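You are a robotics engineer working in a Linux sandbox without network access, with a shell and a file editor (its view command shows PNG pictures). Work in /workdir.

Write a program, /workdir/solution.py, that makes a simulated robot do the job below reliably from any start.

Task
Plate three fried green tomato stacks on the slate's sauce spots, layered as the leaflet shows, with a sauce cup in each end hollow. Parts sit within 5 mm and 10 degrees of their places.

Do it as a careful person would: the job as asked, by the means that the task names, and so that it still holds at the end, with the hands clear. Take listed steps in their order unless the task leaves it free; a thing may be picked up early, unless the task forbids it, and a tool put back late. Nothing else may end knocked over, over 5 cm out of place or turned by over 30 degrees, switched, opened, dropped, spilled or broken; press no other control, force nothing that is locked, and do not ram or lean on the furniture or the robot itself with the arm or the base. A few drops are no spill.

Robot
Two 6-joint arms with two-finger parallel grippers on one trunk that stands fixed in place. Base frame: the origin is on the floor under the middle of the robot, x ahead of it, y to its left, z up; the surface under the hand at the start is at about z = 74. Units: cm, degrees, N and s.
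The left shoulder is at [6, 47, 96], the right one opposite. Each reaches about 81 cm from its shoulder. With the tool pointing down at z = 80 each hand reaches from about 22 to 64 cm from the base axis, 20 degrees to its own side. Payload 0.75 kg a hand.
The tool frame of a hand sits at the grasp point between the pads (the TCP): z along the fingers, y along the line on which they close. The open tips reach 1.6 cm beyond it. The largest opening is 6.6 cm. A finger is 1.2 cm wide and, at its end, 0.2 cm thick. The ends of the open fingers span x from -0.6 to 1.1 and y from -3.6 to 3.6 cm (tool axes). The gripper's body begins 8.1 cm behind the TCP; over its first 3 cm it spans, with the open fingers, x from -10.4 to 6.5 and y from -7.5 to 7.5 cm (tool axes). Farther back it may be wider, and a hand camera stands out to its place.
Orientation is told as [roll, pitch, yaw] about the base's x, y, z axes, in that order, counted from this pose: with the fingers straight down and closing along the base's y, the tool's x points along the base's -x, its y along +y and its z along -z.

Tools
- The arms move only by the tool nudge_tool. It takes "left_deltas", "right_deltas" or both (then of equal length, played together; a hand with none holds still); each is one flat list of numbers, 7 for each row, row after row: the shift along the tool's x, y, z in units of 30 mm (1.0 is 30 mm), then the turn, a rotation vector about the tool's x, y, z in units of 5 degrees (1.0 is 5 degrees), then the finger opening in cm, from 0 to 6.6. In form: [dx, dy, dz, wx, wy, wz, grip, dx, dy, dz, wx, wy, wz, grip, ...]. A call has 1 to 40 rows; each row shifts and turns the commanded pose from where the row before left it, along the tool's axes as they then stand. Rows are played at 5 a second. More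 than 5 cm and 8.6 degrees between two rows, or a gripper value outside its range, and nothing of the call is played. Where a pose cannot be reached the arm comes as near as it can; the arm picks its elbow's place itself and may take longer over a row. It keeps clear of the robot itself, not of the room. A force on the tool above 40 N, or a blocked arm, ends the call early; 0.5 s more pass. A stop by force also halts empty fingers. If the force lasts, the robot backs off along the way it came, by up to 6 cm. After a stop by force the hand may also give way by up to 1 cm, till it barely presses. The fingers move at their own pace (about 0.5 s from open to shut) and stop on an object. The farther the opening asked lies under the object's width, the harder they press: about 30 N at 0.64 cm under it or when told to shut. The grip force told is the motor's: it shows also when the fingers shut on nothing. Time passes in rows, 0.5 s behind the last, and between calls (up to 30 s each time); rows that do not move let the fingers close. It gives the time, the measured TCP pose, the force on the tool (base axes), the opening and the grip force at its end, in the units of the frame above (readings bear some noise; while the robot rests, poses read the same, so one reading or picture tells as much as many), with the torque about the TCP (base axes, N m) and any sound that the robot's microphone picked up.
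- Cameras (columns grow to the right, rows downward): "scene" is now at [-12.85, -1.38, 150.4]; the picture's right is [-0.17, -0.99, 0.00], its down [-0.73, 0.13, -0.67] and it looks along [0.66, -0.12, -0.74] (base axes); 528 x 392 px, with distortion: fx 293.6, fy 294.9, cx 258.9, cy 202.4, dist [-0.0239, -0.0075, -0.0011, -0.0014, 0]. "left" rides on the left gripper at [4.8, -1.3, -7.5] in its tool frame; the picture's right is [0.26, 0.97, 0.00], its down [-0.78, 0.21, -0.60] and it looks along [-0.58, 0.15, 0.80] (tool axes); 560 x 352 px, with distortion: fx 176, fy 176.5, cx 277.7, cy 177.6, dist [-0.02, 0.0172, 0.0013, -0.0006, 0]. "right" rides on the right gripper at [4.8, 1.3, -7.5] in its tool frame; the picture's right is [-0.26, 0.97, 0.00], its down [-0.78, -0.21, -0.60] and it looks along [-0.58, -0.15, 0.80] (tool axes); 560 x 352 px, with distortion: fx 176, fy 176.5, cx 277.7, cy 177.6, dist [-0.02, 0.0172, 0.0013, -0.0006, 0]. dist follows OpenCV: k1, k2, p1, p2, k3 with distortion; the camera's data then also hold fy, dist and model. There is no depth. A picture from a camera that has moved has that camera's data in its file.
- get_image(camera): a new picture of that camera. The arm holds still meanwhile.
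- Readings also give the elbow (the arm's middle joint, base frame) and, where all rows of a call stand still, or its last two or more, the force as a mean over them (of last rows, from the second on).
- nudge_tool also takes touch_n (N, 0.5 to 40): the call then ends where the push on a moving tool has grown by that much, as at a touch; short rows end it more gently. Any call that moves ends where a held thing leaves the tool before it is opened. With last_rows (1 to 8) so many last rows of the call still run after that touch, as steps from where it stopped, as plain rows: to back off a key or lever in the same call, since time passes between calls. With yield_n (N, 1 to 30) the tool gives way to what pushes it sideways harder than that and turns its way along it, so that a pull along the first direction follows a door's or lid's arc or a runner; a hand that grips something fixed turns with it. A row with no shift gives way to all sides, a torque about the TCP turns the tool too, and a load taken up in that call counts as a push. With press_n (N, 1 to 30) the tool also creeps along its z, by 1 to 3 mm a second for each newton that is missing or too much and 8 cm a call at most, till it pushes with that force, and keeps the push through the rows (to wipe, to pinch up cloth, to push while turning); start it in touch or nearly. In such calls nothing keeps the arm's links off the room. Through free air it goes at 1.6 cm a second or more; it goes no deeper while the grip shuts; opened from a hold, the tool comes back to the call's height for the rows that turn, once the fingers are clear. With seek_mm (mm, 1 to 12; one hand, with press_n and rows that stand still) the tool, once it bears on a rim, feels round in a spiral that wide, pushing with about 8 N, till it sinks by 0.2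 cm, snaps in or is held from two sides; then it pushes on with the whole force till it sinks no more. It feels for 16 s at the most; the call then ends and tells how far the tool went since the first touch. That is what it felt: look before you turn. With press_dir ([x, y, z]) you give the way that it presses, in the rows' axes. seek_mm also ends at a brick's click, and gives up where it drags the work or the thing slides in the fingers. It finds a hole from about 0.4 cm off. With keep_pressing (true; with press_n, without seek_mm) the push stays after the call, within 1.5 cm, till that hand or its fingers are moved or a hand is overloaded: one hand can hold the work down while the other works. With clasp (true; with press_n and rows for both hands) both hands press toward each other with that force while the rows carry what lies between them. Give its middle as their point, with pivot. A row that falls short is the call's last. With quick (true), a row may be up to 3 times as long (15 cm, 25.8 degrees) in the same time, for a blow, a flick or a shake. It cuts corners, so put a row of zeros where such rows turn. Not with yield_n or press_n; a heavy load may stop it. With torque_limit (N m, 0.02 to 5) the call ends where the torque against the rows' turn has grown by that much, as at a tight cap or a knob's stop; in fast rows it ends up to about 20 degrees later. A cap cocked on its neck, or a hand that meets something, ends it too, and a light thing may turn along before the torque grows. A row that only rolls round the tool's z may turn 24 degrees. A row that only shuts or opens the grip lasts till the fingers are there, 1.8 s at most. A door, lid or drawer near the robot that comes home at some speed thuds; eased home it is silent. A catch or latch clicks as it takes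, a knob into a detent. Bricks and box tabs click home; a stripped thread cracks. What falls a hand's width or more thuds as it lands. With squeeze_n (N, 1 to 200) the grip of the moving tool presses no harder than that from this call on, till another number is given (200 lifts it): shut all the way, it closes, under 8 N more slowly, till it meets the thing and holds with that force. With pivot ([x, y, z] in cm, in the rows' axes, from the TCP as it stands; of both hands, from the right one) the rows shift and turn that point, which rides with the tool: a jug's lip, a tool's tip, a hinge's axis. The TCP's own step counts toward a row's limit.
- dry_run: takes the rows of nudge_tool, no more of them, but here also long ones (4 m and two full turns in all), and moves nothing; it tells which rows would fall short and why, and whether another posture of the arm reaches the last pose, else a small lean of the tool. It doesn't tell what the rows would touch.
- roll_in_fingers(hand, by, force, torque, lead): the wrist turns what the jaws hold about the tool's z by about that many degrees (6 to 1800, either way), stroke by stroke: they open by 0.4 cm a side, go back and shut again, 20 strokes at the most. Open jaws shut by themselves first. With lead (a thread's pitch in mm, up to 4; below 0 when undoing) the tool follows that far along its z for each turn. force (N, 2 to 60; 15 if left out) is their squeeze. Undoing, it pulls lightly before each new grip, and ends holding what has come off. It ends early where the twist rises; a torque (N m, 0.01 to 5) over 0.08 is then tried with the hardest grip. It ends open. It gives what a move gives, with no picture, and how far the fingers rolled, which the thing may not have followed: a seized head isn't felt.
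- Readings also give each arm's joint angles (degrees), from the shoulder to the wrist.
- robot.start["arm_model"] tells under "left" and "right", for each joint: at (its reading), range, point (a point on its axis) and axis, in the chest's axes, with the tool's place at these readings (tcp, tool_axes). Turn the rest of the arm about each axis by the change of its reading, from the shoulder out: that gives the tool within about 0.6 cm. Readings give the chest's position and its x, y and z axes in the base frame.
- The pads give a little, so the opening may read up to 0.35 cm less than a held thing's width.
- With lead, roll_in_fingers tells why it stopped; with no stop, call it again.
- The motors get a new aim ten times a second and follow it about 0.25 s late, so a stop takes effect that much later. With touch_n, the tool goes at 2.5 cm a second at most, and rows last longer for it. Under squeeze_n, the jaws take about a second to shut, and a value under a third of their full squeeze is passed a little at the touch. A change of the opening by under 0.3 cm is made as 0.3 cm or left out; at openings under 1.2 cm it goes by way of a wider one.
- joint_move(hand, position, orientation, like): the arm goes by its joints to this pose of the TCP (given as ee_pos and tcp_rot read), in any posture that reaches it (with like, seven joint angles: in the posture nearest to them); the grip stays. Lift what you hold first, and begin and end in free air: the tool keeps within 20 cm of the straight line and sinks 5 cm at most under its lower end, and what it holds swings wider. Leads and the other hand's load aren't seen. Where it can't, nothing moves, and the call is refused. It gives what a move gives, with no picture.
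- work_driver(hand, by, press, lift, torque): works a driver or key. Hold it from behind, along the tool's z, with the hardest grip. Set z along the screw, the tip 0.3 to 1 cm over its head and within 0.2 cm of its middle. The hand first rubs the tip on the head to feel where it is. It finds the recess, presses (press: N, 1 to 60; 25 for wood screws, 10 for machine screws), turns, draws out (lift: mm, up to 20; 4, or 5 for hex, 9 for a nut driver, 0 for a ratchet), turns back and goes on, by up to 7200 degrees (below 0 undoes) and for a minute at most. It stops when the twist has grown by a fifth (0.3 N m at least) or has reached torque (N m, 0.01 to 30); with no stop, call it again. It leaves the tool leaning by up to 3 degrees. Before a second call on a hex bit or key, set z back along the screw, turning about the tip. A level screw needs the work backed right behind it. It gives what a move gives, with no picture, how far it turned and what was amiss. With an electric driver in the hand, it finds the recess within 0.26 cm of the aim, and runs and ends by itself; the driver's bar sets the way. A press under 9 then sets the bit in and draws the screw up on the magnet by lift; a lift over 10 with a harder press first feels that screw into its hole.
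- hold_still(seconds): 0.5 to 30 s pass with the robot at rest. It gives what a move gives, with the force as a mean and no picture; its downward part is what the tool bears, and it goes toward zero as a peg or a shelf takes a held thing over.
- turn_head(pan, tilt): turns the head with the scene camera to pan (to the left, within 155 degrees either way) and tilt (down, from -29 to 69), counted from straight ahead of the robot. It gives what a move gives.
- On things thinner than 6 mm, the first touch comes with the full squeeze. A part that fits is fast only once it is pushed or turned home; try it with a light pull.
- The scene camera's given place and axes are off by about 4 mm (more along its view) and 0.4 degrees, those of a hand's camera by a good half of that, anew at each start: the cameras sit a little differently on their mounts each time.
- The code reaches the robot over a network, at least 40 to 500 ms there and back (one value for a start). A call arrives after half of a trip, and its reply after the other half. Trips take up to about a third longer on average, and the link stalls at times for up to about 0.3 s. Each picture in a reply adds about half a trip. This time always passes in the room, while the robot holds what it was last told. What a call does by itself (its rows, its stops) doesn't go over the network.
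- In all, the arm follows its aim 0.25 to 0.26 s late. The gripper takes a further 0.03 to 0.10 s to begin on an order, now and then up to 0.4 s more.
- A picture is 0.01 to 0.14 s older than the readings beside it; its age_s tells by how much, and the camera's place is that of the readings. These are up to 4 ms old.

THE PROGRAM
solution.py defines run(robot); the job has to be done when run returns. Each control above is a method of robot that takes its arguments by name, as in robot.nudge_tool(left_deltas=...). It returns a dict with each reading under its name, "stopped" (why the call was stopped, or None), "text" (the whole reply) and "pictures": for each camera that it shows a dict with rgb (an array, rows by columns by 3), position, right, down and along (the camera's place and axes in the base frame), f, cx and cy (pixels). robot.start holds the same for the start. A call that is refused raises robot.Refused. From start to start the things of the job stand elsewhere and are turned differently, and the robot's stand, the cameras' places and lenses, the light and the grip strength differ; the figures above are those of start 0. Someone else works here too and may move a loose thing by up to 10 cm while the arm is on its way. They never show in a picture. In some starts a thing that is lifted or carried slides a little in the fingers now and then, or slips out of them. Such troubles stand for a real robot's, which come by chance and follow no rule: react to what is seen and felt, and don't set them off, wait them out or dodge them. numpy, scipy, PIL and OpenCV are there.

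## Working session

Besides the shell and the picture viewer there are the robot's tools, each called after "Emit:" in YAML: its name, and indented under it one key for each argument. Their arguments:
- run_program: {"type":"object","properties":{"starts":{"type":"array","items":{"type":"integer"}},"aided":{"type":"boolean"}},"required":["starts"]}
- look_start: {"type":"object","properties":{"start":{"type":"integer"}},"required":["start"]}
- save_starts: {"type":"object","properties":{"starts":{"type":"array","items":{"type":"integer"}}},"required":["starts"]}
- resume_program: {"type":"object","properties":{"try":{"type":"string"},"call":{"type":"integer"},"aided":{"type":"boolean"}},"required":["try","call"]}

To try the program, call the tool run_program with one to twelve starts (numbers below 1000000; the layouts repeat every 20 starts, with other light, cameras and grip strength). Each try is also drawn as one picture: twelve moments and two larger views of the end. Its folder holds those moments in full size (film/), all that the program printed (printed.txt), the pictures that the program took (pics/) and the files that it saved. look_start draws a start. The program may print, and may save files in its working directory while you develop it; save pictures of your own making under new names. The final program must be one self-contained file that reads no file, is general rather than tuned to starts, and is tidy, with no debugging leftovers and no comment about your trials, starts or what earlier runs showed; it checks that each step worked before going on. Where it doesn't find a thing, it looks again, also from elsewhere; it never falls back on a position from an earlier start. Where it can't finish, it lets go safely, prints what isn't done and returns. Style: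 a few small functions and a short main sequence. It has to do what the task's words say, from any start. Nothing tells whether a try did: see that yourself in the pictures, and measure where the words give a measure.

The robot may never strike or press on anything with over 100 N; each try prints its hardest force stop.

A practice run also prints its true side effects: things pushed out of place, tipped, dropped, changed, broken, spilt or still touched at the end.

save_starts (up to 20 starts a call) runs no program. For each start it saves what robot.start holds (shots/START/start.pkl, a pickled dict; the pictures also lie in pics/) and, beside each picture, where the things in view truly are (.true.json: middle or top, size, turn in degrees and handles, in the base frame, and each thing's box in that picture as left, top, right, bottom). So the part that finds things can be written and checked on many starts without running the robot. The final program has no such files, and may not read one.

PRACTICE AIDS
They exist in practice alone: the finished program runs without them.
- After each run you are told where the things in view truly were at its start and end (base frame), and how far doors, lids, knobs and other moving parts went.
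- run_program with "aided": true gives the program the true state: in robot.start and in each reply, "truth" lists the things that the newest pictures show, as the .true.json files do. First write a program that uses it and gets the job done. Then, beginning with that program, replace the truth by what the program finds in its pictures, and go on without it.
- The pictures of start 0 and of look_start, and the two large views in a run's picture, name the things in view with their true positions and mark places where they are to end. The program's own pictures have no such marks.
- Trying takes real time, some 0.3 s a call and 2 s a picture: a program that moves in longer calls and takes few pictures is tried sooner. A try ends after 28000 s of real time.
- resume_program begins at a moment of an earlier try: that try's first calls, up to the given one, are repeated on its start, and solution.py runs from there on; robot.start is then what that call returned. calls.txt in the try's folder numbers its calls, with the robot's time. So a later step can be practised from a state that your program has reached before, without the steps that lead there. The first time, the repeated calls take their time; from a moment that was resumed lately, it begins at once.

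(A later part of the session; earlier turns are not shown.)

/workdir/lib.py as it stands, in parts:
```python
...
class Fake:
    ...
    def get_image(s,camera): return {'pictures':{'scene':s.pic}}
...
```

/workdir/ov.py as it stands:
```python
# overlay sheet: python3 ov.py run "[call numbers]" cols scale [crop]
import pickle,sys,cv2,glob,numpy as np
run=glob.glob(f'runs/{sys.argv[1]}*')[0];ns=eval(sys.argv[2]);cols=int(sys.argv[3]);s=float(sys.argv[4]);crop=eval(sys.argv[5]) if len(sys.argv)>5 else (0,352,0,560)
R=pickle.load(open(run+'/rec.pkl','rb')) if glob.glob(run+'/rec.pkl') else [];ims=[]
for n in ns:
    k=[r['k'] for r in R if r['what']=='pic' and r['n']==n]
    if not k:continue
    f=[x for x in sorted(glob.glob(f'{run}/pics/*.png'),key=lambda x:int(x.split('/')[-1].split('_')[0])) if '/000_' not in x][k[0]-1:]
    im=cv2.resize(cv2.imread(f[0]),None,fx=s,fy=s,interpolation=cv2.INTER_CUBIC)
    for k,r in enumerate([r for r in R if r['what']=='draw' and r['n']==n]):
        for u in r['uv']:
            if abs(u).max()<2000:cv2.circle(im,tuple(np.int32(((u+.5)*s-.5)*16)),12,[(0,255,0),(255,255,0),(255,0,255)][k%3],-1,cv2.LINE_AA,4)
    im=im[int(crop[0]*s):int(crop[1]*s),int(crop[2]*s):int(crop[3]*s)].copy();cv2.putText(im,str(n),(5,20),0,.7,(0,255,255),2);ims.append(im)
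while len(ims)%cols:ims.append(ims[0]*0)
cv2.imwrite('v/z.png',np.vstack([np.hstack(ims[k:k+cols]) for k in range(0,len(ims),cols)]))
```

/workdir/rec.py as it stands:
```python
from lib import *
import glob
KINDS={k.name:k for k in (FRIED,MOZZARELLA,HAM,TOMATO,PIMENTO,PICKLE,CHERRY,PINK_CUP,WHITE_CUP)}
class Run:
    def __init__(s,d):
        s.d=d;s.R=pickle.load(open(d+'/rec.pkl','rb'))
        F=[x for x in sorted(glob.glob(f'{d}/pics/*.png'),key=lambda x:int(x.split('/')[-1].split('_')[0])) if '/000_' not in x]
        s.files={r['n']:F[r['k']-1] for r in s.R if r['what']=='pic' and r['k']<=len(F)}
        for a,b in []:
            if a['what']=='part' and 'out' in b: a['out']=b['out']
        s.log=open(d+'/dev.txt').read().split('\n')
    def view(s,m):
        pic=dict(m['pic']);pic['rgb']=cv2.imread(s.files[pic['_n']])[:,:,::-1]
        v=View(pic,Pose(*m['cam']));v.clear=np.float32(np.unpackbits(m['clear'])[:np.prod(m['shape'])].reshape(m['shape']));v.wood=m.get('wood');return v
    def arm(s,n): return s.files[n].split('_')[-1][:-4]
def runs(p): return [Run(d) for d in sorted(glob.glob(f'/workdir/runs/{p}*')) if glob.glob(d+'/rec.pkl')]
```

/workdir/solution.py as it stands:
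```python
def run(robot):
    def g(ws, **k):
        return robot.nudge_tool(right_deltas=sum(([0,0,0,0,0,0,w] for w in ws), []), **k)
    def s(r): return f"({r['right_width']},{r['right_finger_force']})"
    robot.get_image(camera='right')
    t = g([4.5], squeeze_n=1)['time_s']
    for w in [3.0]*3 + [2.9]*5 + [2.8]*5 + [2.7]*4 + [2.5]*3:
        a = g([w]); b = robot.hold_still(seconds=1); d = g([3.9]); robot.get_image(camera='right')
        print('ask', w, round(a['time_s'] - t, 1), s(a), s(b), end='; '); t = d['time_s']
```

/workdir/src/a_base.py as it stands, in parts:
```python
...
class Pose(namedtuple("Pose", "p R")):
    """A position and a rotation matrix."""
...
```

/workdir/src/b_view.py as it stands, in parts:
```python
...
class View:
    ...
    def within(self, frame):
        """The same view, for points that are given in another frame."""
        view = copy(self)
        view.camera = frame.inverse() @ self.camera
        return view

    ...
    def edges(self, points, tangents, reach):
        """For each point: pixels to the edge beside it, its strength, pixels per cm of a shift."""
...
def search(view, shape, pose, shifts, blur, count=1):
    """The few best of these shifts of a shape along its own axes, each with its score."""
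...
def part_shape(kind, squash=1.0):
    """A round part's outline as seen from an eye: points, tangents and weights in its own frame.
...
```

```bash
cd /workdir; cat lib.py | head -20; cat > dent.py <<'E'
from rec import *
import sys,re
def squash_of(view,kind,pose):
    # fit the part's ellipse axes (x and y scale) at a fixed height
    best=[]
    for sq in np.arange(0.78,1.05,0.01):
        shape=part_shape(kind,sq)
        p,sup=fit(view,shape,pose,kind.height*UP,(0.5,0.5,0.3,1,1,0.01),(4,3,2,2,2))
        v=view.within(p);X,T,w=shape(v.camera.p);miss,st,_=v.edges(X,T,2)
        best.append((-(st*np.exp(-0.5*(miss/0.5)**2)).sum(),sq))
    return min(best)[1]
for r in sum((runs(a) for a in sys.argv[1:]),[]):
    out={}
    for l in r.log:
        if 'CHECK' not in l: continue
        n=int(l[1:].split()[0]);w=float(l.split(' w ')[1].split()[0])
        p=[x for x in r.R if x['what']=='part' and x['view']['pic']['_n']==n and 'out' in x]
        if not p: continue
        p=p[-1];kind=KINDS[p['kind']]
        if kind in CUPS: continue
        sq=squash_of(r.view(p['view']),kind,Pose(*p['out']))
        out.setdefault(kind.name[:4],[]).append(f"{round(100-100*sq)}"+(f"({w})" if kind in (PICKLE,TOMATO) else ''))
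    print(r.d.split('/')[-1],*[k+':'+','.join(v) for k,v in out.items()],flush=True)
E
cp runs/020_start53/solution.py solution.py; time python3 dent.py 020
```

```text
import glob as _g
exec(''.join(open(f).read() for f in sorted(_g.glob('/workdir/src/[a-y]_*.py'))))
import pickle,json,time,sys
np.set_printoptions(precision=2,suppress=True,linewidth=200)
class Fake:
    def __init__(s,pic): s.pic=pic
    def get_image(s,camera): return {'pictures':{'scene':s.pic}}
def drawmap(t,pic,s=1):
    v=View(pic,camera_pose(pic));im=np.uint8(from_above(v,v.rgb,75.3)[:,:,::-1]).copy()
    h=cv2.applyColorMap(np.uint8(np.clip((t.heights()-74)*50,0,255)),cv2.COLORMAP_JET);h[t.bare&(t.heights()==74)]=255
    for p in t.loose:
        c=cell_of(p.pose.p);cv2.circle(im,(int(c[1]),int(c[0])),int(p.kind.radius/CELL)+2,(0,0,0),1)
    return cv2.resize(np.hstack([im[::-1,::-1],h[::-1,::-1]]),None,fx=s,fy=s)
DBG=[]
020_start41 frie:0,1,2,1,0,-2 mozz:0,-2 ham:1 red :2(4.7),1(4.67) pime:1 pick:1(2.66),-1(2.72) cher:-1
020_start45 frie:1,2,2,0,1,1 mozz:-1,-2 ham:0 red :3(4.65),-1(4.76) pime:0 pick:-1(2.67),-1(2.62) cher:5
020_start48 frie:0,0,0,1,2,1 mozz:0,-2 ham:0 red :1(4.92),0(4.66) pime:1 pick:0(2.66),-1(2.63) cher:0
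020_start49 frie:0,4,1,1,2,3 mozz:1,-2 ham:1 red :2(4.36),3(4.48) pime:1 pick:3(2.48) cher:-4
020_start53 frie:3,5,0,0,1,0 mozz:0,-2 ham:0 red :1(4.61),0(4.66) pime:1 pick:-1(2.57),5(2.4) cher:-3,4
020_start57 frie:1,0,1,-1,1,-1 mozz:0,-2 ham:1 red :1(4.96),1(4.73) pime:2 pick:0(2.79),0(2.75) cher:-2
020_start59 frie:0,0,1,-1,0,2 mozz:0,-2 ham:1 red :1(4.59),1(4.62) pime:1 pick:0(2.81),-1(2.67) cher:-4
020_start87 frie:4,5,3,0,0,1 mozz:-1,-2 ham:1 red :0(4.76),0(4.83) pime:-1 pick:1(2.75),-1(2.75) cher:-4
020_start89 frie:0,4,2,0,1,3 mozz:0,-1 ham:0 red :1(4.73),3(4.59) pime:0 pick:-1(2.72),3(2.45) cher:-4
020_start90 frie:1,3,3,-2,0,0 mozz:0,-2 ham:0 red :1(4.82),-1(4.98) pime:0 pick:0(2.77)
real	0m24.798s
user	0m23.020s
sys	0m0.973s
```

```bash
cd /workdir; cat > solution.py <<'E'
import numpy as np, cv2
def run(robot):
    def g(ws, dz=0, **k):
        return robot.nudge_tool(right_deltas=sum(([0,0,dz,0,0,0,w] for w in ws), []), **k)
    def width():
        im = cv2.resize(np.asarray(robot.get_image(camera='right')['pictures']['right']['rgb'])[105:195,225:325],None,fx=8,fy=8,interpolation=cv2.INTER_CUBIC).astype(float)
        m=(im[...,1]>1.04*im[...,0])&(im[...,1]>1.25*im[...,2]);m=cv2.morphologyEx(np.uint8(m),cv2.MORPH_OPEN,np.ones((15,15)))
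        n,lab,st,_=cv2.connectedComponentsWithStats(m);return st[1+st[1:,4].argmax(),2]
    w0 = width()
    print([k for k in robot.get_image(camera='left') if 'right' in k or 'time' in k])
    for k, (o, sq) in enumerate([(6.6, 2.5), (6.6, 1), (4.5, 2.5), (4.5, 1), (3.5, 2.5), (3.5, 1), (6.6, 5)]):
        t = g([o, o])['time_s']
        a = g([0], 0.002 * (-1) ** k, squeeze_n=sq); S = [a]
        for _ in range(11): S.append(robot.get_image(camera='left'))
        g([4.0])
        print(o, sq, ' '.join(f"{r.get('time_s', 0) - t:.1f}:{r.get('right_width')},{r.get('right_finger_force')}" for r in S), 'W', round(width() / w0, 3))
E
```

```text
(no output)
```

Emit:
resume_program:
  try: "020_start53"
  call: 447

```text
start 53: the program ran to its end; ended at 825 s after 107 calls; force stops 0; side effects: stacks pickle04 broken; picture: runs/027_start53/film.png
truly, at the start (base frame, cm): slate platter middle [46.1, 9.5, 74.8], turned -90.0 degrees; fried green tomato middle [54.5, 47.8, 75.1], turned -93.0 degrees; mozzarella round middle [54.0, -18.3, 74.9], turned -43.0 degrees; red tomato slice middle [45.0, -24.5, 74.9], turned 4.0 degrees; fried green tomato middle [54.1, 38.8, 75.1], turned 48.0 degrees; pickle chip middle [38.2, -41.6, 74.5], turned -123.0 degrees; fried green tomato middle [47.9, 48.1, 75.1], turned 142.0 degrees; ham round middle [45.0, -18.3, 74.9], turned -168.0 degrees; pimento cheese round middle [54.0, -24.5, 74.9], turned -121.0 degrees; fried green tomato middle [47.5, 39.1, 75.1], turned -77.0 degrees; yellow cherry tomato half middle [52.1, -41.3, 74.9], turned 72.0 degrees; fried green tomato middle [41.3, 48.4, 75.1], turned 17.0 degrees; mozzarella round middle [36.0, -30.7, 74.9], turned 67.0 degrees; red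 tomato slice middle [36.0, -18.3, 74.9], turned 114.0 degrees; fried green tomato middle [40.9, 39.4, 75.1], turned 158.0 degrees; pickle chip middle [36.0, -24.5, 74.9], turned -152.0 degrees
truly, at the end (base frame, cm): slate platter middle [46.1, 9.5, 74.8], turned -90.0 degrees; fried green tomato middle [46.1, 19.0, 79.9], turned -117.0 degrees; red tomato slice middle [46.1, 18.9, 78.6], turned 20.0 degrees; fried green tomato middle [46.3, 9.6, 79.9], turned 23.0 degrees; pickle chip middle [38.4, -41.5, 74.5], turned -123.0 degrees; fried green tomato middle [46.1, -0.1, 79.9], turned 138.0 degrees; ham round middle [45.9, 9.4, 77.5], turned 162.0 degrees; fried green tomato middle [46.0, 0.1, 76.3], turned -167.0 degrees; yellow cherry tomato half middle [46.0, 9.4, 81.4], turned 171.0 degrees; fried green tomato middle [46.0, 19.0, 76.3], turned 13.0 degrees; mozzarella round middle [46.0, 18.9, 77.5], turned 22.0 degrees; fried green tomato middle [46.0, 9.6, 76.3], turned 153.0 degrees; pickle chip middle [46.0, 19.0, 81.1], turned -89.0 degrees; pink sauce cup middle [34.1, 39.7, 76.1], turned -93.0 degrees; white sauce cup middle [34.5, 48.7, 76.1], turned -93.0 degrees; teal enamel tray middle [45.0, -24.5, 74.6], turned -90.0 degrees
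[]
6.6 2.5 3.1:2.95,6.5 -773.6:None,None -773.6:None,None -773.6:None,None -773.6:None,None -773.6:None,None -773.6:None,None -773.6:None,None -773.6:None,None -773.6:None,None -773.6:None,None -773.6:None,None W 0.978
6.6 1 3.7:2.9,0.1 -781.8:None,None -781.8:None,None -781.8:None,None -781.8:None,None -781.8:None,None -781.8:None,None -781.8:None,None -781.8:None,None -781.8:None,None -781.8:None,None -781.8:None,None W 0.964
4.5 2.5 2.0:2.88,10.8 -790.2:None,None -790.2:None,None -790.2:None,None -790.2:None,None -790.2:None,None -790.2:None,None -790.2:None,None -790.2:None,None -790.2:None,None -790.2:None,None -790.2:None,None W 0.944
4.5 1 1.9:3.0,0.3 -797.0:None,None -797.0:None,None -797.0:None,None -797.0:None,None -797.0:None,None -797.0:None,None -797.0:None,None -797.0:None,None -797.0:None,None -797.0:None,None -797.0:None,None W 0.917
3.5 2.5 1.3:2.71,6.9 -803.6:None,None -803.6:None,None -803.6:None,None -803.6:None,None -803.6:None,None -803.6:None,None -803.6:None,None -803.6:None,None -803.6:None,None -803.6:None,None -803.6:None,None W 0.865
3.5 1 1.9:2.28,0.3 -809.8:None,None -809.8:None,None -809.8:None,None -809.8:None,None -809.8:None,None -809.8:None,None -809.8:None,None -809.8:None,None -809.8:None,None -809.8:None,None -809.8:None,None W 0.877
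6.6 5 4.0:2.35,2.7 -816.7:None,None -816.7:None,None -816.7:None,None -816.7:None,None -816.7:None,None -816.7:None,None -816.7:None,None -816.7:None,None -816.7:None,None -816.7:None,None -816.7:None,None W 0.881
```

```bash
cd /workdir; printf 'def run(robot):\n    pass\n' > solution.py; sed -n '492,496p;507,511p' runs/027_start53/calls.txt; wc -l runs/027_start53/calls.txt
```

```text
492 794.6 s get_image
493 795.7 s nudge_tool
494 795.9 s get_image
495 797.0 s nudge_tool
496 798.9 s nudge_tool
507 801.2 s get_image
508 802.2 s nudge_tool
509 802.3 s get_image
510 803.6 s nudge_tool
511 804.9 s nudge_tool
554 runs/027_start53/calls.txt
```

Emit:
resume_program:
  try: "027_start53"
  call: 494

```text
start 53: the program ran to its end; ended at 796 s after 0 calls; force stops 0; side effects: none; picture: runs/028_start53/film.png
truly, at the start (base frame, cm): slate platter middle [46.1, 9.5, 74.8], turned -90.0 degrees; fried green tomato middle [54.5, 47.8, 75.1], turned -93.0 degrees; mozzarella round middle [54.0, -18.3, 74.9], turned -43.0 degrees; red tomato slice middle [45.0, -24.5, 74.9], turned 4.0 degrees; fried green tomato middle [54.1, 38.8, 75.1], turned 48.0 degrees; pickle chip middle [38.2, -41.6, 74.5], turned -123.0 degrees; fried green tomato middle [47.9, 48.1, 75.1], turned 142.0 degrees; ham round middle [45.0, -18.3, 74.9], turned -168.0 degrees; pimento cheese round middle [54.0, -24.5, 74.9], turned -121.0 degrees; fried green tomato middle [47.5, 39.1, 75.1], turned -77.0 degrees; yellow cherry tomato half middle [52.1, -41.3, 74.9], turned 72.0 degrees; fried green tomato middle [41.3, 48.4, 75.1], turned 17.0 degrees; mozzarella round middle [36.0, -30.7, 74.9], turned 67.0 degrees; red tomato slice middle [36.0, -18.3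, 74.9], turned 114.0 degrees; fried green tomato middle [40.9, 39.4, 75.1], turned 158.0 degrees; pickle chip middle [36.0, -24.5, 74.9], turned -152.0 degrees
truly, at the end (base frame, cm): slate platter middle [46.1, 9.5, 74.8], turned -90.0 degrees; fried green tomato middle [46.1, 19.0, 79.9], turned -117.0 degrees; red tomato slice middle [46.1, 18.9, 78.6], turned 20.0 degrees; fried green tomato middle [46.3, 9.6, 79.9], turned 23.0 degrees; pickle chip middle [38.4, -41.5, 74.5], turned -123.0 degrees; fried green tomato middle [46.1, -0.1, 79.9], turned 138.0 degrees; ham round middle [45.9, 9.4, 77.5], turned 162.0 degrees; fried green tomato middle [46.0, 0.1, 76.3], turned -167.0 degrees; yellow cherry tomato half middle [46.0, 9.4, 81.4], turned 171.0 degrees; fried green tomato middle [46.0, 19.0, 76.3], turned 13.0 degrees; mozzarella round middle [46.0, 18.9, 77.5], turned 22.0 degrees; fried green tomato middle [46.0, 9.6, 76.3], turned 153.0 degrees; pickle chip middle [46.0, 19.0, 81.1], turned -89.0 degrees; pink sauce cup middle [34.1, 39.7, 76.1], turned -93.0 degrees; white sauce cup middle [34.5, 48.7, 76.1], turned -93.0 degrees; teal enamel tray middle [45.0, -24.5, 74.6], turned -90.0 degrees
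```

Emit:
resume_program:
  try: "027_start53"
  call: 509

```text
start 53: the program ran to its end; ended at 802 s after 0 calls; force stops 0; side effects: none; picture: runs/029_start53/film.png
truly, at the start (base frame, cm): slate platter middle [46.1, 9.5, 74.8], turned -90.0 degrees; fried green tomato middle [54.5, 47.8, 75.1], turned -93.0 degrees; mozzarella round middle [54.0, -18.3, 74.9], turned -43.0 degrees; red tomato slice middle [45.0, -24.5, 74.9], turned 4.0 degrees; fried green tomato middle [54.1, 38.8, 75.1], turned 48.0 degrees; pickle chip middle [38.2, -41.6, 74.5], turned -123.0 degrees; fried green tomato middle [47.9, 48.1, 75.1], turned 142.0 degrees; ham round middle [45.0, -18.3, 74.9], turned -168.0 degrees; pimento cheese round middle [54.0, -24.5, 74.9], turned -121.0 degrees; fried green tomato middle [47.5, 39.1, 75.1], turned -77.0 degrees; yellow cherry tomato half middle [52.1, -41.3, 74.9], turned 72.0 degrees; fried green tomato middle [41.3, 48.4, 75.1], turned 17.0 degrees; mozzarella round middle [36.0, -30.7, 74.9], turned 67.0 degrees; red tomato slice middle [36.0, -18.3, 74.9], turned 114.0 degrees; fried green tomato middle [40.9, 39.4, 75.1], turned 158.0 degrees; pickle chip middle [36.0, -24.5, 74.9], turned -152.0 degrees
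truly, at the end (base frame, cm): slate platter middle [46.1, 9.5, 74.8], turned -90.0 degrees; fried green tomato middle [46.1, 19.0, 79.9], turned -117.0 degrees; red tomato slice middle [46.1, 18.9, 78.6], turned 20.0 degrees; fried green tomato middle [46.3, 9.6, 79.9], turned 23.0 degrees; pickle chip middle [38.4, -41.5, 74.5], turned -122.0 degrees; fried green tomato middle [46.1, -0.1, 79.9], turned 138.0 degrees; ham round middle [45.9, 9.4, 77.5], turned 162.0 degrees; fried green tomato middle [46.0, 0.1, 76.3], turned -167.0 degrees; yellow cherry tomato half middle [46.0, 9.4, 81.4], turned 171.0 degrees; fried green tomato middle [46.0, 19.0, 76.3], turned 13.0 degrees; mozzarella round middle [46.0, 18.9, 77.5], turned 22.0 degrees; fried green tomato middle [46.0, 9.6, 76.3], turned 153.0 degrees; pickle chip middle [46.0, 19.0, 81.1], turned -89.0 degrees; pink sauce cup middle [34.1, 39.7, 76.1], turned -93.0 degrees; white sauce cup middle [34.5, 48.7, 76.1], turned -93.0 degrees; teal enamel tray middle [45.0, -24.5, 74.6], turned -90.0 degrees
```

```bash
cd /workdir; python3 - <<'E'
import glob,re,collections,numpy as np
D=collections.defaultdict(list)
for d in sorted(glob.glob('runs/01[4-9]*')+glob.glob('runs/020*')):
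    L=open(d+'/dev.txt').read().split('\n'); g=None; t0=0
    for l in L:
        if 'MOVE' in l: m=re.search(r'MOVE (.*?) (left|right)',l); cur=m.group(1)[:6]; g=None; lean=int(l.split('lean ')[1].split()[0])
        if 'grip 0 ->' in l: g=float(l.split('-> ')[1].split()[0])
        if ' load ' in l and g is not None: D[cur].append((g,float(l.split(' w ')[1]),lean)); g=None
for k,v in D.items():
    v=np.array(v); print(k,len(v),'after lift pct 0,2,10,50,90,100',np.percentile(v[:,1],[0,2,10,50,90,100]).round(2),'change',np.percentile(v[:,1]-v[:,0],[0,2,10,50,90,100]).round(2))
v=np.array(D['pickle']);print(v[np.argsort(v[:,1])][:14].tolist())
v=np.array(D['red to']);print(v[np.argsort(v[:,1])][:10].tolist())
E
```

```text
fried  190 after lift pct 0,2,10,50,90,100 [5.07 5.15 5.18 5.28 5.37 5.43] change [-0.17 -0.04  0.    0.    0.08  0.14]
mozzar 87 after lift pct 0,2,10,50,90,100 [4.62 4.64 4.7  4.76 4.84 4.88] change [0.   0.   0.   0.   0.07 0.16]
ham 37 after lift pct 0,2,10,50,90,100 [4.86 4.89 4.94 4.98 5.05 5.08] change [-0.16 -0.04  0.    0.    0.03  0.06]
red to 82 after lift pct 0,2,10,50,90,100 [4.27 4.34 4.41 4.63 4.83 5.03] change [-0.58 -0.48 -0.3  -0.09  0.    0.12]
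piment 33 after lift pct 0,2,10,50,90,100 [4.76 4.76 4.78 4.81 4.86 4.92] change [-0.09 -0.03  0.    0.    0.02  0.15]
pickle 87 after lift pct 0,2,10,50,90,100 [2.4  2.44 2.56 2.66 2.86 2.94] change [-0.23 -0.17 -0.11  0.    0.07  0.12]
cherry 42 after lift pct 0,2,10,50,90,100 [2.52 2.56 2.65 2.75 2.83 2.85] change [-0.02 -0.02  0.    0.    0.    0.08]
pink s 29 after lift pct 0,2,10,50,90,100 [5.26 5.27 5.29 5.33 5.34 5.52] change [0. 0. 0. 0. 0. 0.]
white  41 after lift pct 0,2,10,50,90,100 [5.26 5.26 5.27 5.3  5.34 5.36] change [-0.02 -0.02  0.    0.    0.    0.  ]
[[2.57, 2.4, 14.0], [2.58, 2.41, 0.0], [2.55, 2.45, 8.0], [2.48, 2.46, 8.0], [2.48, 2.48, 0.0], [2.52, 2.52, 30.0], [2.62, 2.54, 0.0], [2.5, 2.54, 0.0], [2.48, 2.56, 30.0], [2.58, 2.56, 0.0], [2.52, 2.57, 0.0], [2.52, 2.57, 0.0], [2.69, 2.57, 0.0], [2.57, 2.57, 0.0]]
[[4.75, 4.27, 0.0], [4.68, 4.33, 8.0], [4.63, 4.34, 0.0], [4.67, 4.35, 0.0], [4.58, 4.36, 0.0], [4.97, 4.39, 0.0], [4.69, 4.39, 0.0], [4.64, 4.39, 0.0], [4.68, 4.41, 14.0], [4.64, 4.43, 0.0]]
```

```bash
cd /workdir; cat > solution.py <<'E'
import numpy as np, cv2
def run(robot):
    def g(ws, dz=0, **k):
        return robot.nudge_tool(right_deltas=sum(([0,0,dz,0,0,0,w] for w in ws), []), **k)
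    def aspect():
        im = cv2.resize(np.asarray(robot.get_image(camera='right')['pictures']['right']['rgb'])[95:205,225:325],None,fx=8,fy=8,interpolation=cv2.INTER_CUBIC).astype(float)
        m=(im[...,1]>1.04*im[...,0])&(im[...,1]>1.25*im[...,2])&(im[...,1]>125);m=cv2.morphologyEx(np.uint8(m),cv2.MORPH_OPEN,np.ones((25,25)))
        c=max(cv2.findContours(m,cv2.RETR_EXTERNAL,cv2.CHAIN_APPROX_NONE)[0],key=cv2.contourArea);M=cv2.moments(cv2.convexHull(c))
        return np.sqrt(M['mu20']/M['mu02'])
    def s(r): return f"({r['right_width']},{r['right_finger_force']})"
    a0 = aspect(); W = 1; out = {}
    for k in range(24):
        how = 'CBDE'[k % 4]; w = 3.1 * W; t = ''
        if how == 'B': g([w + 1.4]); r = g([0, 0], squeeze_n=1)
        if how == 'C': g([w + 1.4]); t = s(g([w - 0.1], squeeze_n=1)); r = g([0, 0], squeeze_n=1)
        if how == 'D': g([w + 1.4]); t = s(g([w + 0.1], squeeze_n=1)); r = g([0, 0], squeeze_n=1)
        if how == 'E': g([w + 1.4]); r = g([w - 0.3] * 2, squeeze_n=1)
        b = robot.hold_still(seconds=1); g([w + 0.9]); n = aspect() / a0
        out.setdefault(how, []).append(f"{100 * (W - n):.1f}{t}{s(b)}"); W = n
    for k, v in out.items(): print(k, *v)
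    print(W)
E
```

```text
(no output)
```

Emit:
resume_program:
  try: "020_start53"
  call: 447

```text
start 53: the program ran to its end; ended at 930 s after 133 calls; force stops 0; side effects: stacks pickle04 broken; picture: runs/030_start53/film.png
truly, at the start (base frame, cm): slate platter middle [46.1, 9.5, 74.8], turned -90.0 degrees; fried green tomato middle [54.5, 47.8, 75.1], turned -93.0 degrees; mozzarella round middle [54.0, -18.3, 74.9], turned -43.0 degrees; red tomato slice middle [45.0, -24.5, 74.9], turned 4.0 degrees; fried green tomato middle [54.1, 38.8, 75.1], turned 48.0 degrees; pickle chip middle [38.2, -41.6, 74.5], turned -123.0 degrees; fried green tomato middle [47.9, 48.1, 75.1], turned 142.0 degrees; ham round middle [45.0, -18.3, 74.9], turned -168.0 degrees; pimento cheese round middle [54.0, -24.5, 74.9], turned -121.0 degrees; fried green tomato middle [47.5, 39.1, 75.1], turned -77.0 degrees; yellow cherry tomato half middle [52.1, -41.3, 74.9], turned 72.0 degrees; fried green tomato middle [41.3, 48.4, 75.1], turned 17.0 degrees; mozzarella round middle [36.0, -30.7, 74.9], turned 67.0 degrees; red tomato slice middle [36.0, -18.3, 74.9], turned 114.0 degrees; fried green tomato middle [40.9, 39.4, 75.1], turned 158.0 degrees; pickle chip middle [36.0, -24.5, 74.9], turned -152.0 degrees
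truly, at the end (base frame, cm): slate platter middle [46.1, 9.5, 74.8], turned -90.0 degrees; fried green tomato middle [46.1, 19.0, 79.9], turned -117.0 degrees; red tomato slice middle [46.1, 18.9, 78.6], turned 20.0 degrees; fried green tomato middle [46.3, 9.6, 79.9], turned 23.0 degrees; pickle chip middle [38.8, -42.1, 74.5], turned -127.0 degrees; fried green tomato middle [46.1, -0.1, 79.9], turned 138.0 degrees; ham round middle [45.9, 9.4, 77.5], turned 162.0 degrees; fried green tomato middle [46.0, 0.1, 76.3], turned -167.0 degrees; yellow cherry tomato half middle [46.0, 9.4, 81.4], turned 171.0 degrees; fried green tomato middle [46.0, 19.0, 76.3], turned 13.0 degrees; mozzarella round middle [46.0, 18.9, 77.5], turned 22.0 degrees; fried green tomato middle [46.0, 9.6, 76.3], turned 153.0 degrees; pickle chip middle [46.0, 19.0, 81.1], turned -89.0 degrees; pink sauce cup middle [34.1, 39.7, 76.1], turned -93.0 degrees; white sauce cup middle [34.5, 48.7, 76.1], turned -93.0 degrees; teal enamel tray middle [45.0, -24.5, 74.6], turned -90.0 degrees
C -0.4(3.07,0.3)(2.66,3.4) -3.7(2.93,1.8)(2.88,1.4) -0.8(3.02,0.9)(2.69,2.4) -4.4(2.95,0.9)(2.95,0.8) 5.0(3.05,0.0)(2.69,1.0) -3.2(2.9,0.3)(2.52,2.9)
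B 3.3(2.98,0.9) -2.3(2.59,3.0) -1.4(2.93,1.1) 3.1(3.07,0.7) -7.2(2.81,1.1) -2.6(2.5,3.3)
D -6.5(3.1,0.6)(2.69,3.1) 0.1(3.41,0.0)(2.88,0.9) 4.0(3.36,0.1)(2.9,1.1) -1.6(3.1,0.3)(2.59,3.1) 2.6(3.31,0.1)(2.76,0.7) 3.3(3.29,0.1)(2.4,3.9)
E 4.0(2.95,1.0) 2.0(3.0,0.3) -0.2(2.93,0.8) 2.0(2.93,1.1) 4.2(2.83,4.7) -1.1(2.9,0.0)
1.0182112846890372
```

```bash
cd /workdir; cat > pk.py <<'E'
import cv2,glob,numpy as np,sys
F=[f for f in sorted(glob.glob(f'/workdir/runs/{sys.argv[1]}*/pics/*right.png'))][-int(sys.argv[2]):]
out=[]
for f in F:
    im=cv2.resize(cv2.imread(f)[85:205,225:325],None,fx=8,fy=8,interpolation=cv2.INTER_CUBIC).astype(float)
    m=(im[...,1]>1.02*im[...,2])&(im[...,1]>1.35*im[...,0]);m=cv2.morphologyEx(np.uint8(m),cv2.MORPH_OPEN,np.ones((25,25)))
    c=max(cv2.findContours(m,cv2.RETR_EXTERNAL,cv2.CHAIN_APPROX_NONE)[0],key=cv2.contourArea);M=cv2.moments(cv2.convexHull(c))
    out.append([np.sqrt(M['mu20']/M['m00']),np.sqrt(M['mu02']/M['m00']),M['m01']/M['m00']/8])
o=np.array(out);np.set_printoptions(linewidth=200,suppress=True)
print('w',np.round(100*o[:,0]/o[0,0],1));print('h',np.round(100*o[:,1]/o[0,1],1));print('row',np.round(o[:,2]))
E
python3 pk.py 030 25; python3 pk.py 027 8
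```

```text
w [100.   99.1  98.1  97.3  97.3  96.6  92.8  94.6  95.4  94.4  93.3  93.6  93.9  93.5  93.6  90.8  87.9  88.2  88.2  88.7  88.   88.2  86.7  85.9  86.4]
h [100.  101.7  99.9 100.4  99.4  98.7  97.3  96.   96.1  97.1  96.7  97.7  95.9  96.   96.7  95.2  96.   92.9  93.2  92.6  94.   95.   92.   93.   94.1]
row [64. 62. 64. 62. 64. 65. 67. 66. 65. 65. 66. 66. 67. 66. 66. 68. 68. 69. 70. 69. 70. 68. 71. 69. 69.]
w [100.   98.1  96.7  94.9  91.9  87.8  88.2  88.7]
h [100.   99.4  98.6 100.   99.2  96.8  99.3  98.2]
row [64. 64. 64. 63. 63. 64. 62. 62.]
```

```bash
cd /workdir; python3 - <<'E'
import glob,re
for d in sorted(glob.glob('runs/01[2-5]*')+glob.glob('runs/01[7-9]*')+glob.glob('runs/020*')):
    try: L=open(d+'/dev.txt').read().split('\n')
    except: continue
    cur=None;seg=[]
    for l in L+['MOVE end left lean 0 ']:
        if 'MOVE' in l:
            if cur and ('cherry' in cur or any('left the tool' in x for x in seg)):
                s=[re.sub(r' +',' ',x.split('load')[1].split('axis')[0])+'w'+x.split(' w ')[1] for x in seg if ' load ' in x][:2]
                sl=[re.search(r'row \d+',x).group(0) for x in seg if 'SETBACK' in x and 'left the tool' in x]
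                c=re.search(r'MOVE (\w+).*(left|right) .*-> (\w+).*lean (\d+) yaws (\S+ \S+)',cur)
                print(d[5:],*c.groups(),*s,'SLIP '+sl[0] if sl else '')
            cur=l;seg=[]
        else: seg.append(l)
E
```

```text
012_start9 cherry right 2 25 -85 55  [ 0.39 -0.02 2.18] w2.66  [ 0.37 -0.03 2.32] w2.66 
014_start0 cherry right 2 0 -15 50 SLIP row 6
014_start0 cherry right 2 8 -55 50 
014_start0 cherry right 2 8 20 50  [-0. 0.1 -0.7] w2.72 
014_start0 cherry right 2 25 -45 25  [ 0.5 0.1 -0.1] w2.66  [ 0.5 0. -0.3] w2.66 
014_start2 cherry right None 8 75 45  [ 0.2 -0.4 0.5] w2.77 
014_start2 cherry left 2 25 -45 -85  [ 0.5 -0.2 0.1] w2.75  [ 0.5 -0.1 0.2] w2.75 
015_start10 cherry right 2 30 45 50  [ 0. 0. -0.4] w2.6  [-0. -0.2 -0.9] w2.58 
015_start11 cherry right 2 14 30 50  [-0.2 -0.3 -0.1] w2.83  [-0.2 -0.2 -0. ] w2.83 
015_start12 cherry right 2 8 -70 50  [-0.4 -0.4 -0.3] w2.72  [-0.4 -0.2 -0.4] w2.72 
015_start13 cherry right None 0 5 60  [ 0.4 -0.3 -0.3] w2.75 
015_start13 cherry left 2 0 -60 -45  [-0.4 0.3 -0.1] w2.75  [-0.4 0.3 0.3] w2.75 
015_start14 cherry right 2 25 -85 50 SLIP row 6
015_start14 cherry right 2 30 -80 50  [0.9 0. 0.4] w2.75  [0.6 0. 0.3] w2.75 
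015_start15 cherry right 2 14 -80 50  [-0.1 -0.3 -0.3] w2.78  [-0.2 -0.1 -0.7] w2.78 
015_start3 cherry right 2 30 -50 60  [ 0.3 -0.4 0.5] w2.76  [ 0.4 -0.3 -0.2] w2.76 
015_start6 cherry right 2 25 45 45  [-0.5 -0.4 -1.1] w2.77  [-0.5 -0.3 -0.4] w2.77 
015_start7 cherry right None 0 85 75  [-0.4 -0.7 0.5] w2.73 
015_start7 cherry left 2 0 -50 -40  [-0.3 0.2 -0.4] w2.74  [-0.2 0. -0.1] w2.74 
020_start41 cherry right 2 20 75 55  [ 0.3 -0.1 0.8] w2.66 SLIP row 25
020_start41 cherry left 2 0 -65 -15 
020_start41 cherry left 2 8 -35 -45  [ 0.3 -0.3 0. ] w2.72  [ 0.6 -0.4 -0.9] w2.72 
020_start41 white right 4 0 80 70  [ 0.2 -0.4 0. ] w5.28 SLIP row 7
020_start45 cherry right 2 25 -85 45  [-0.4 -0.4 -0.7] w2.71  [-1. -0.4 0.7] w2.71 
020_start45 pink left 0 0 -30 -70  [-1.4 -0.1 -0.9] w5.34 SLIP row 7
020_start48 cherry right None 0 85 60  [-0.4 -0.4 -0.6] w2.81 
020_start48 cherry left 2 8 -65 -45  [-1. 0.2 -0.6] w2.74  [-1. 0.1 -0.9] w2.74 
020_start49 cherry right 2 25 -85 55  [ 1.1 -0.1 -0.7] w2.74  [ 0.9 -0.1 -0.7] w2.74 
020_start53 cherry right 2 30 -45 55  [-0.2 0.3 1.2] w2.52  [ 0.5 0.3 -0.2] w2.52 
020_start57 cherry right 2 14 -5 50  [-0.3 -0.2 -1.1] w2.79  [-0.3 -0.1 -1.2] w2.79 
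020_start59 cherry right 2 14 65 50  [-0.4 -0.2 0.2] w2.78  [-0.3 -0.1 -0.7] w2.78 
020_start87 cherry right None 0 85 70  [-1.2 -0.6 0.2] w2.75 
020_start87 cherry left 2 0 -55 -40  [-0.4 0.3 -0.1] w2.75  [-0.3 -0. -0.1] w2.75 
020_start89 cherry right 2 25 85 55  [-0.1 -0.1 0.8] w2.72  [ 0.2 -0.2 -0.6] w2.72 
020_start90 cherry right 2 30 45 50  [ 0.7 0.3 -0.1] w2.84 SLIP row 23
020_start90 cherry right 2 30 35 50 
020_start90 cherry right 2 30 35 50 
020_start90 cherry right 2 30 65 50 
020_start90 cherry right 2 30 65 50 
020_start90 cherry right 2 30 35 50 
020_start90 cherry right 2 30 35 50 
020_start90 cherry right 2 30 65 50 
020_start90 cherry right 2 30 70 50 
020_start90 cherry right None 25 15 80 
020_start90 cherry right 2 30 65 50 
020_start90 cherry right 2 30 35 50 
```

```bash
cd /workdir; awk -F'[][ ]' '$2>=356 && $2<=425' runs/020_start90/dev.txt | grep -v "slate d_mm" | sed 's/  */ /g' | cut -c1-150 | head -40; python3 ov.py 020_start90 "[369,373,375,377,389,393]" 3 1.0 "(0,352,0,528)"
```

```text
[356 639] LOOK 4 of 4 slate [48.95 6.01 74. ]
[356 639] MOVE cherry tomato half right [ 58.71 -44.38 74. ] -> 2 [48.95 6.01 80.46] lean 30 yaws 45 50 cost 5.2
[358 644] part cherry [ 58.72 -43.61 73.8 ] d_mm [ 0.1 7.6 -2. ] tilt [0. 0.] sup 0.96 
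[360 646] part cherry [ 58.62 -43.72 74.02] d_mm [-0.9 -1.1 2.1] tilt [-0.2 -0.4] sup 1.0 
[362 651] grip 0 -> 2.84 moved [-1. 0.3 0. ]
[364 653] part cherry [ 58.6 -43.66 77.01] d_mm [ 0.5 0.9 -0.3] tilt [-0.7 -0.5] sup 0.96 
[364 653] load [ 0.7 0.3 -0.1] axis [-1.2 -0.1] w 2.84
[365 660] TEXT nudge_tool stopped in row 23 (right hand): the held thing left the tool; the commanded pose is now the measured one {}
[365 660] SETBACK the right arm was stopped: stopped in row 23 (right hand): the held thing left the tool; the commanded pose is now the measured one
[369 667] LOOK 3 of 4 slate [48.95 6.01 74. ]
[371 673] part cherry [57.04 -4.25 73.27] d_mm [ 36.7 -37.6 -46.2] tilt [0. 0.] sup 0.71 
[373 680] HUNT cherry tomato half [53.38 -0.49 84.39] -> (array([57.04, -4.25, 73.27]), 0)
[373 680] MOVE cherry tomato half right [57.04 -4.25 73.27] -> 2 [48.95 6.01 80.46] lean 30 yaws 35 50 cost 50.9
[375 686] part cherry [56.89 -4.17 73.77] d_mm [-1.6 0.8 5. ] tilt [-0. -0.] sup 0.67 
[377 689] part cherry [56.72 -4.22 73.82] d_mm [-1.6 -0.4 0.5] tilt [0. 0.] sup 0.6 
[378 691] trim [2.8 0.4 3.6] -> [-0.3 0.3 0.6] calls 1
[381 696] trim [ 6.1 4. 17.2] -> [ 4.3 3.8 14.8] calls 2
[381 696] SETBACK the fingers do not get round the cherry tomato half
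[385 705] LOOK 4 of 4 slate [48.95 6.01 74. ]
[387 711] part cherry [56.73 -4.24 73.77] d_mm [ -4.2 -4. -41.2] tilt [-0. 0.] sup 0.99 
[389 717] HUNT cherry tomato half [57.15 -3.84 75.3 ] -> (array([56.73, -4.24, 73.77]), 0)
[389 717] MOVE cherry tomato half right [56.73 -4.24 73.77] -> 2 [48.95 6.01 80.46] lean 30 yaws 35 50 cost 49.5
[391 724] part cherry [56.92 -4.18 73.75] d_mm [ 1.9 0.6 -0.2] tilt [0. 0.1] sup 0.67 
[393 726] part cherry [56.85 -4.2 73.73] d_mm [-0.7 -0.2 -0.3] tilt [-0. 0.1] sup 0.57 
[396 732] trim [ 6. 3.6 13.6] -> [ 5.6 4.5 14.3] calls 2
[396 732] SETBACK the fingers do not get round the cherry tomato half
[400 740] LOOK 3 of 4 slate [48.95 6.01 74. ]
[402 746] part cherry [56.67 -4.27 73.92] d_mm [ -7.5 -5.3 -39.7] tilt [0. 0.] sup 1.0 
[404 753] HUNT cherry tomato half [57.41 -3.74 75.16] -> (array([56.67, -4.27, 73.92]), 0)
[404 753] MOVE cherry tomato half right [56.67 -4.27 73.92] -> 2 [48.95 6.01 80.46] lean 30 yaws 65 50 cost 47.8
[406 759] part cherry [57.23 -3.56 73.17] d_mm [ 5.7 7.1 -7.6] tilt [0.3 0.2] sup 0.79 
[408 762] part cherry [57.29 -3.57 73.26] d_mm [ 0.5 -0.1 1. ] tilt [ 0.1 -0.3] sup 0.64 
[411 768] trim [ 7.1 2. 16.5] -> [ 7.2 2.1 16.6] calls 2
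[411 768] SETBACK the fingers do not get round the cherry tomato half
[415 776] LOOK 4 of 4 slate [48.95 6.01 74. ]
[417 782] part cherry [56.65 -4.3 74.04] d_mm [-13.6 -9.2 -13.6] tilt [-0. 0.] sup 1.0 
[419 789] HUNT cherry tomato half [58.01 -3.37 74.92] -> (array([56.65, -4.3 , 74.04]), 0)
[419 789] MOVE cherry tomato half right [56.65 -4.3 74.04] -> 2 [48.95 6.01 80.46] lean 30 yaws 65 50 cost 48.6
[421 795] part cherry [56.76 -4.15 73.89] d_mm [ 1.1 1.4 -1.5] tilt [-0.1 -0.1] sup 0.75 
[423 798] part cherry [56.72 -4.18 73.95] d_mm [-0.4 -0.3 0.6] tilt [-0.2 -0.1] sup 0.71 
```

View /workdir/v/z.png

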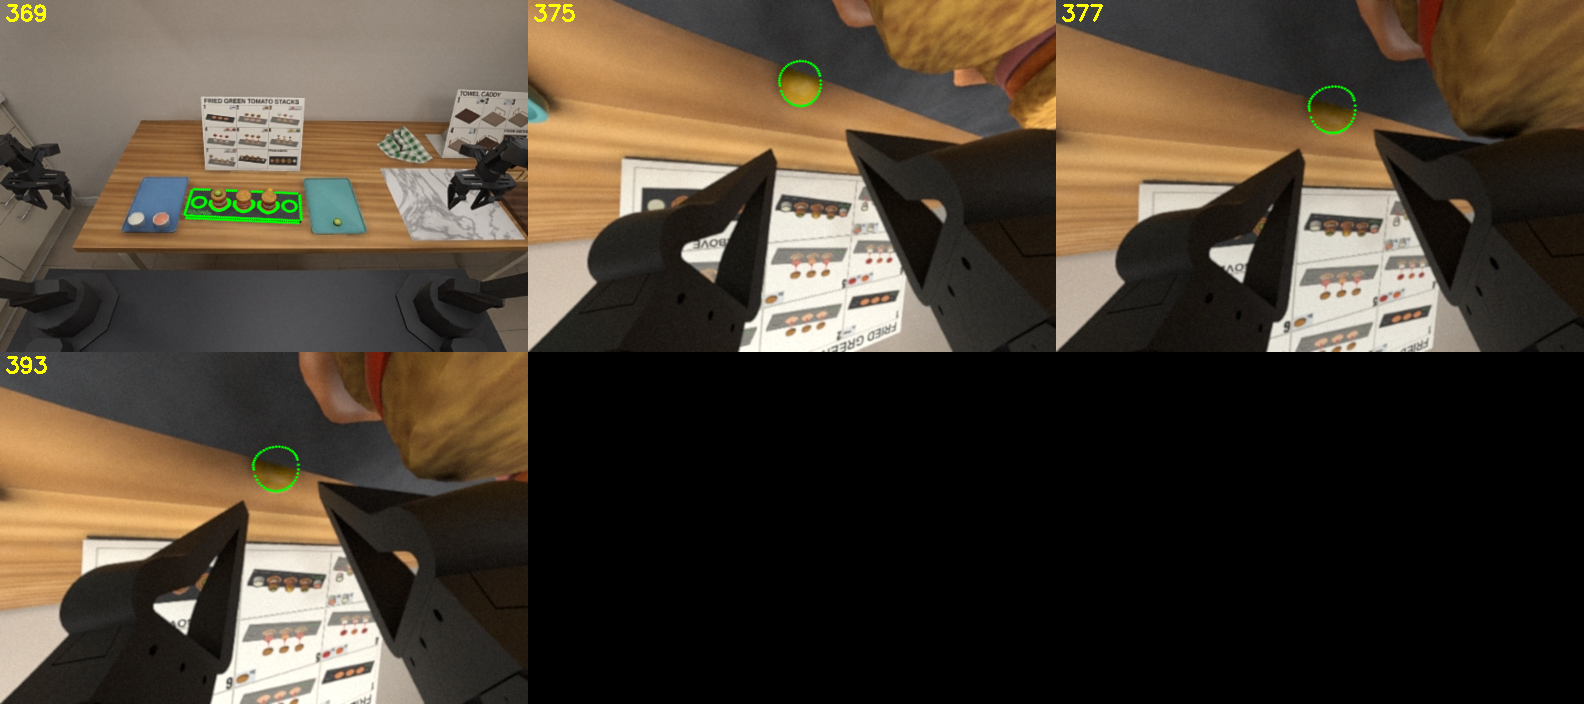

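```bash
cd /workdir; awk -F'[][ ]' '$2>=519' runs/020_start45/dev.txt | sed 's/  */ /g' | cut -c1-150 | head -40; python3 - <<'E'
import re
L=open('/workdir/runs/020_start45/dev.txt').read().split('\n')
print([int(l[1:].split()[0]) for l in L if ' part pink' in l])
E
```

```text
[519 1084] part pink s [34.96 30.6 77.59] d_mm [-1.3 0.6 -0.9] tilt [-0.3 0.3] sup 0.97 
[519 1084] load [-1.4 -0.1 -0.9] axis [-0.1 0.1] w 5.34
[520 1088] TEXT nudge_tool stopped in row 7 (left hand): the held thing left the tool; the commanded pose is now the measured one {}
[520 1088] SETBACK the left arm was stopped: stopped in row 7 (left hand): the held thing left the tool; the commanded pose is now the measured one
[524 1099] grip 6.6 -> 6.6 moved [0.7 0.5 0.2]
[528 1106] LOOK 1 of 1 slate [50.33 0.31 74. ]
[530 1110] SETBACK the pink sauce cup is not where it was expected
[530 1110] part FAIL pink sauce cup [46.4 53.6 74.65] sup [0.31 0.35 0.33 0.33 0.21 0.24 0.34 0.61 0.3 0.31 0.29 0.3 ] 
[532 1116] HUNT pink sauce cup [46.4 53.6 74. ] ->
[532 1116] MOVE pink sauce cup left [39.92 27.24 74.37] -> 0 [51.12 18.09 75.15] lean 0 yaws -30 -70 cost 0.0
[534 1121] part pink s [39.65 27.15 74.3 ] d_mm [-2.7 -0.9 -0.7] tilt [-0.1 0.3] sup 0.88 
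[536 1124] part pink s [39.67 27.15 74.29] d_mm [ 0.3 -0.2 -0.1] tilt [0.1 0.8] sup 0.79 
[538 1129] grip 0 -> 5.52 moved [ 1. -0.8 0.3]
[540 1131] part pink s [39.9 27.01 77.79] d_mm [ 1.5 -0.9 0.4] tilt [-0.8 0.6] sup 0.62 
[540 1131] load [ 1.7 -0.1 0.5] axis [-0.9 0. ] w 5.52
[542 1136] part pink s [51.2 17.86 77.46] d_mm [ 0.5 -1.3 -1.7] tilt [0.1 0.1] sup 0.74 
[542 1136] load [ 0.8 -0.1 -0.8] axis [-0.1 0.1] w 5.52
[542 1136] slate d_mm [-0.8 0.1 -0.3 0. -0.3 -0. ] errors [ 0.6 -0.2 0.4 -1.4 -1.1 4.1 -0.4 0.6 -0. ] sup 0.94
[544 1138] part pink s [51.09 17.99 75.75] d_mm [ 0.6 -1.3 -1.9] tilt [ 0.2 -0.1] sup 0.79 
[544 1138] load [ 0.8 -0. -0.9] axis [-0.1 0.1] w 5.52
[544 1138] slate d_mm [ 0.3 -0.3 0. 0.2 0.2 0.1] errors [ 0.6 -0.2 0.3 -1.4 -0.7 4. -0.3 0.5 -0.1] sup 1.0
[545 1141] trim [-0.5 -0.6 6. ] -> [ 0.1 -1.1 0.4] calls 1
[546 1141] part pink s [51.25 17.93 75.27] d_mm [ 0.6 -1.2 -1.8] tilt [-0.4 0.1] sup 0.79 
[546 1141] load [ 0.8 0. -0.8] axis [-0.1 0.1] w 5.52
[546 1141] slate d_mm [ 0. 0. -0.2 0. 0.1 0. ] errors [ 0.6 -0.2 0.3 -1.4 -0.7 4. -0.2 0.5 -0.1] sup 0.98
[547 1143] grip 6.6 -> 6.6 moved [-1.2 0.2 -0.5]
[549 1146] slate d_mm [ 0.3 0. 0.7 -0.1 0.1 -0. ] errors [ 0.6 -0.2 0.3 -1.6 -0.6 4.1 -0.2 0.5 -0.1] sup 0.99
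[549 1146] part pink s [51.06 17.94 75.35] d_mm [-0.6 -1.5 2. ] tilt [-0. 1.6] sup 0.96 
[549 1146] CHECK pink s 0 l lean 0 w 5.52 held [1.2 0.5 1.9] end [ 0.3 -0.8 2. ] err 0.9 true 
[511, 513, 519, 534, 536, 540, 542, 544, 546, 549]
```

```bash
cd /workdir; python3 ov.py 020_start45 "[534,536,540,542,546,549]" 3 1.8 "(40,260,130,420)"; cp v/z.png v/a.png; python3 - <<'E'
import cv2,numpy as np
a=cv2.imread('/workdir/v/a.png');b=cv2.imread('/workdir/runs/020_start45/film.png');print(b.shape)
E
```

```text
(1000, 1280, 3)
```

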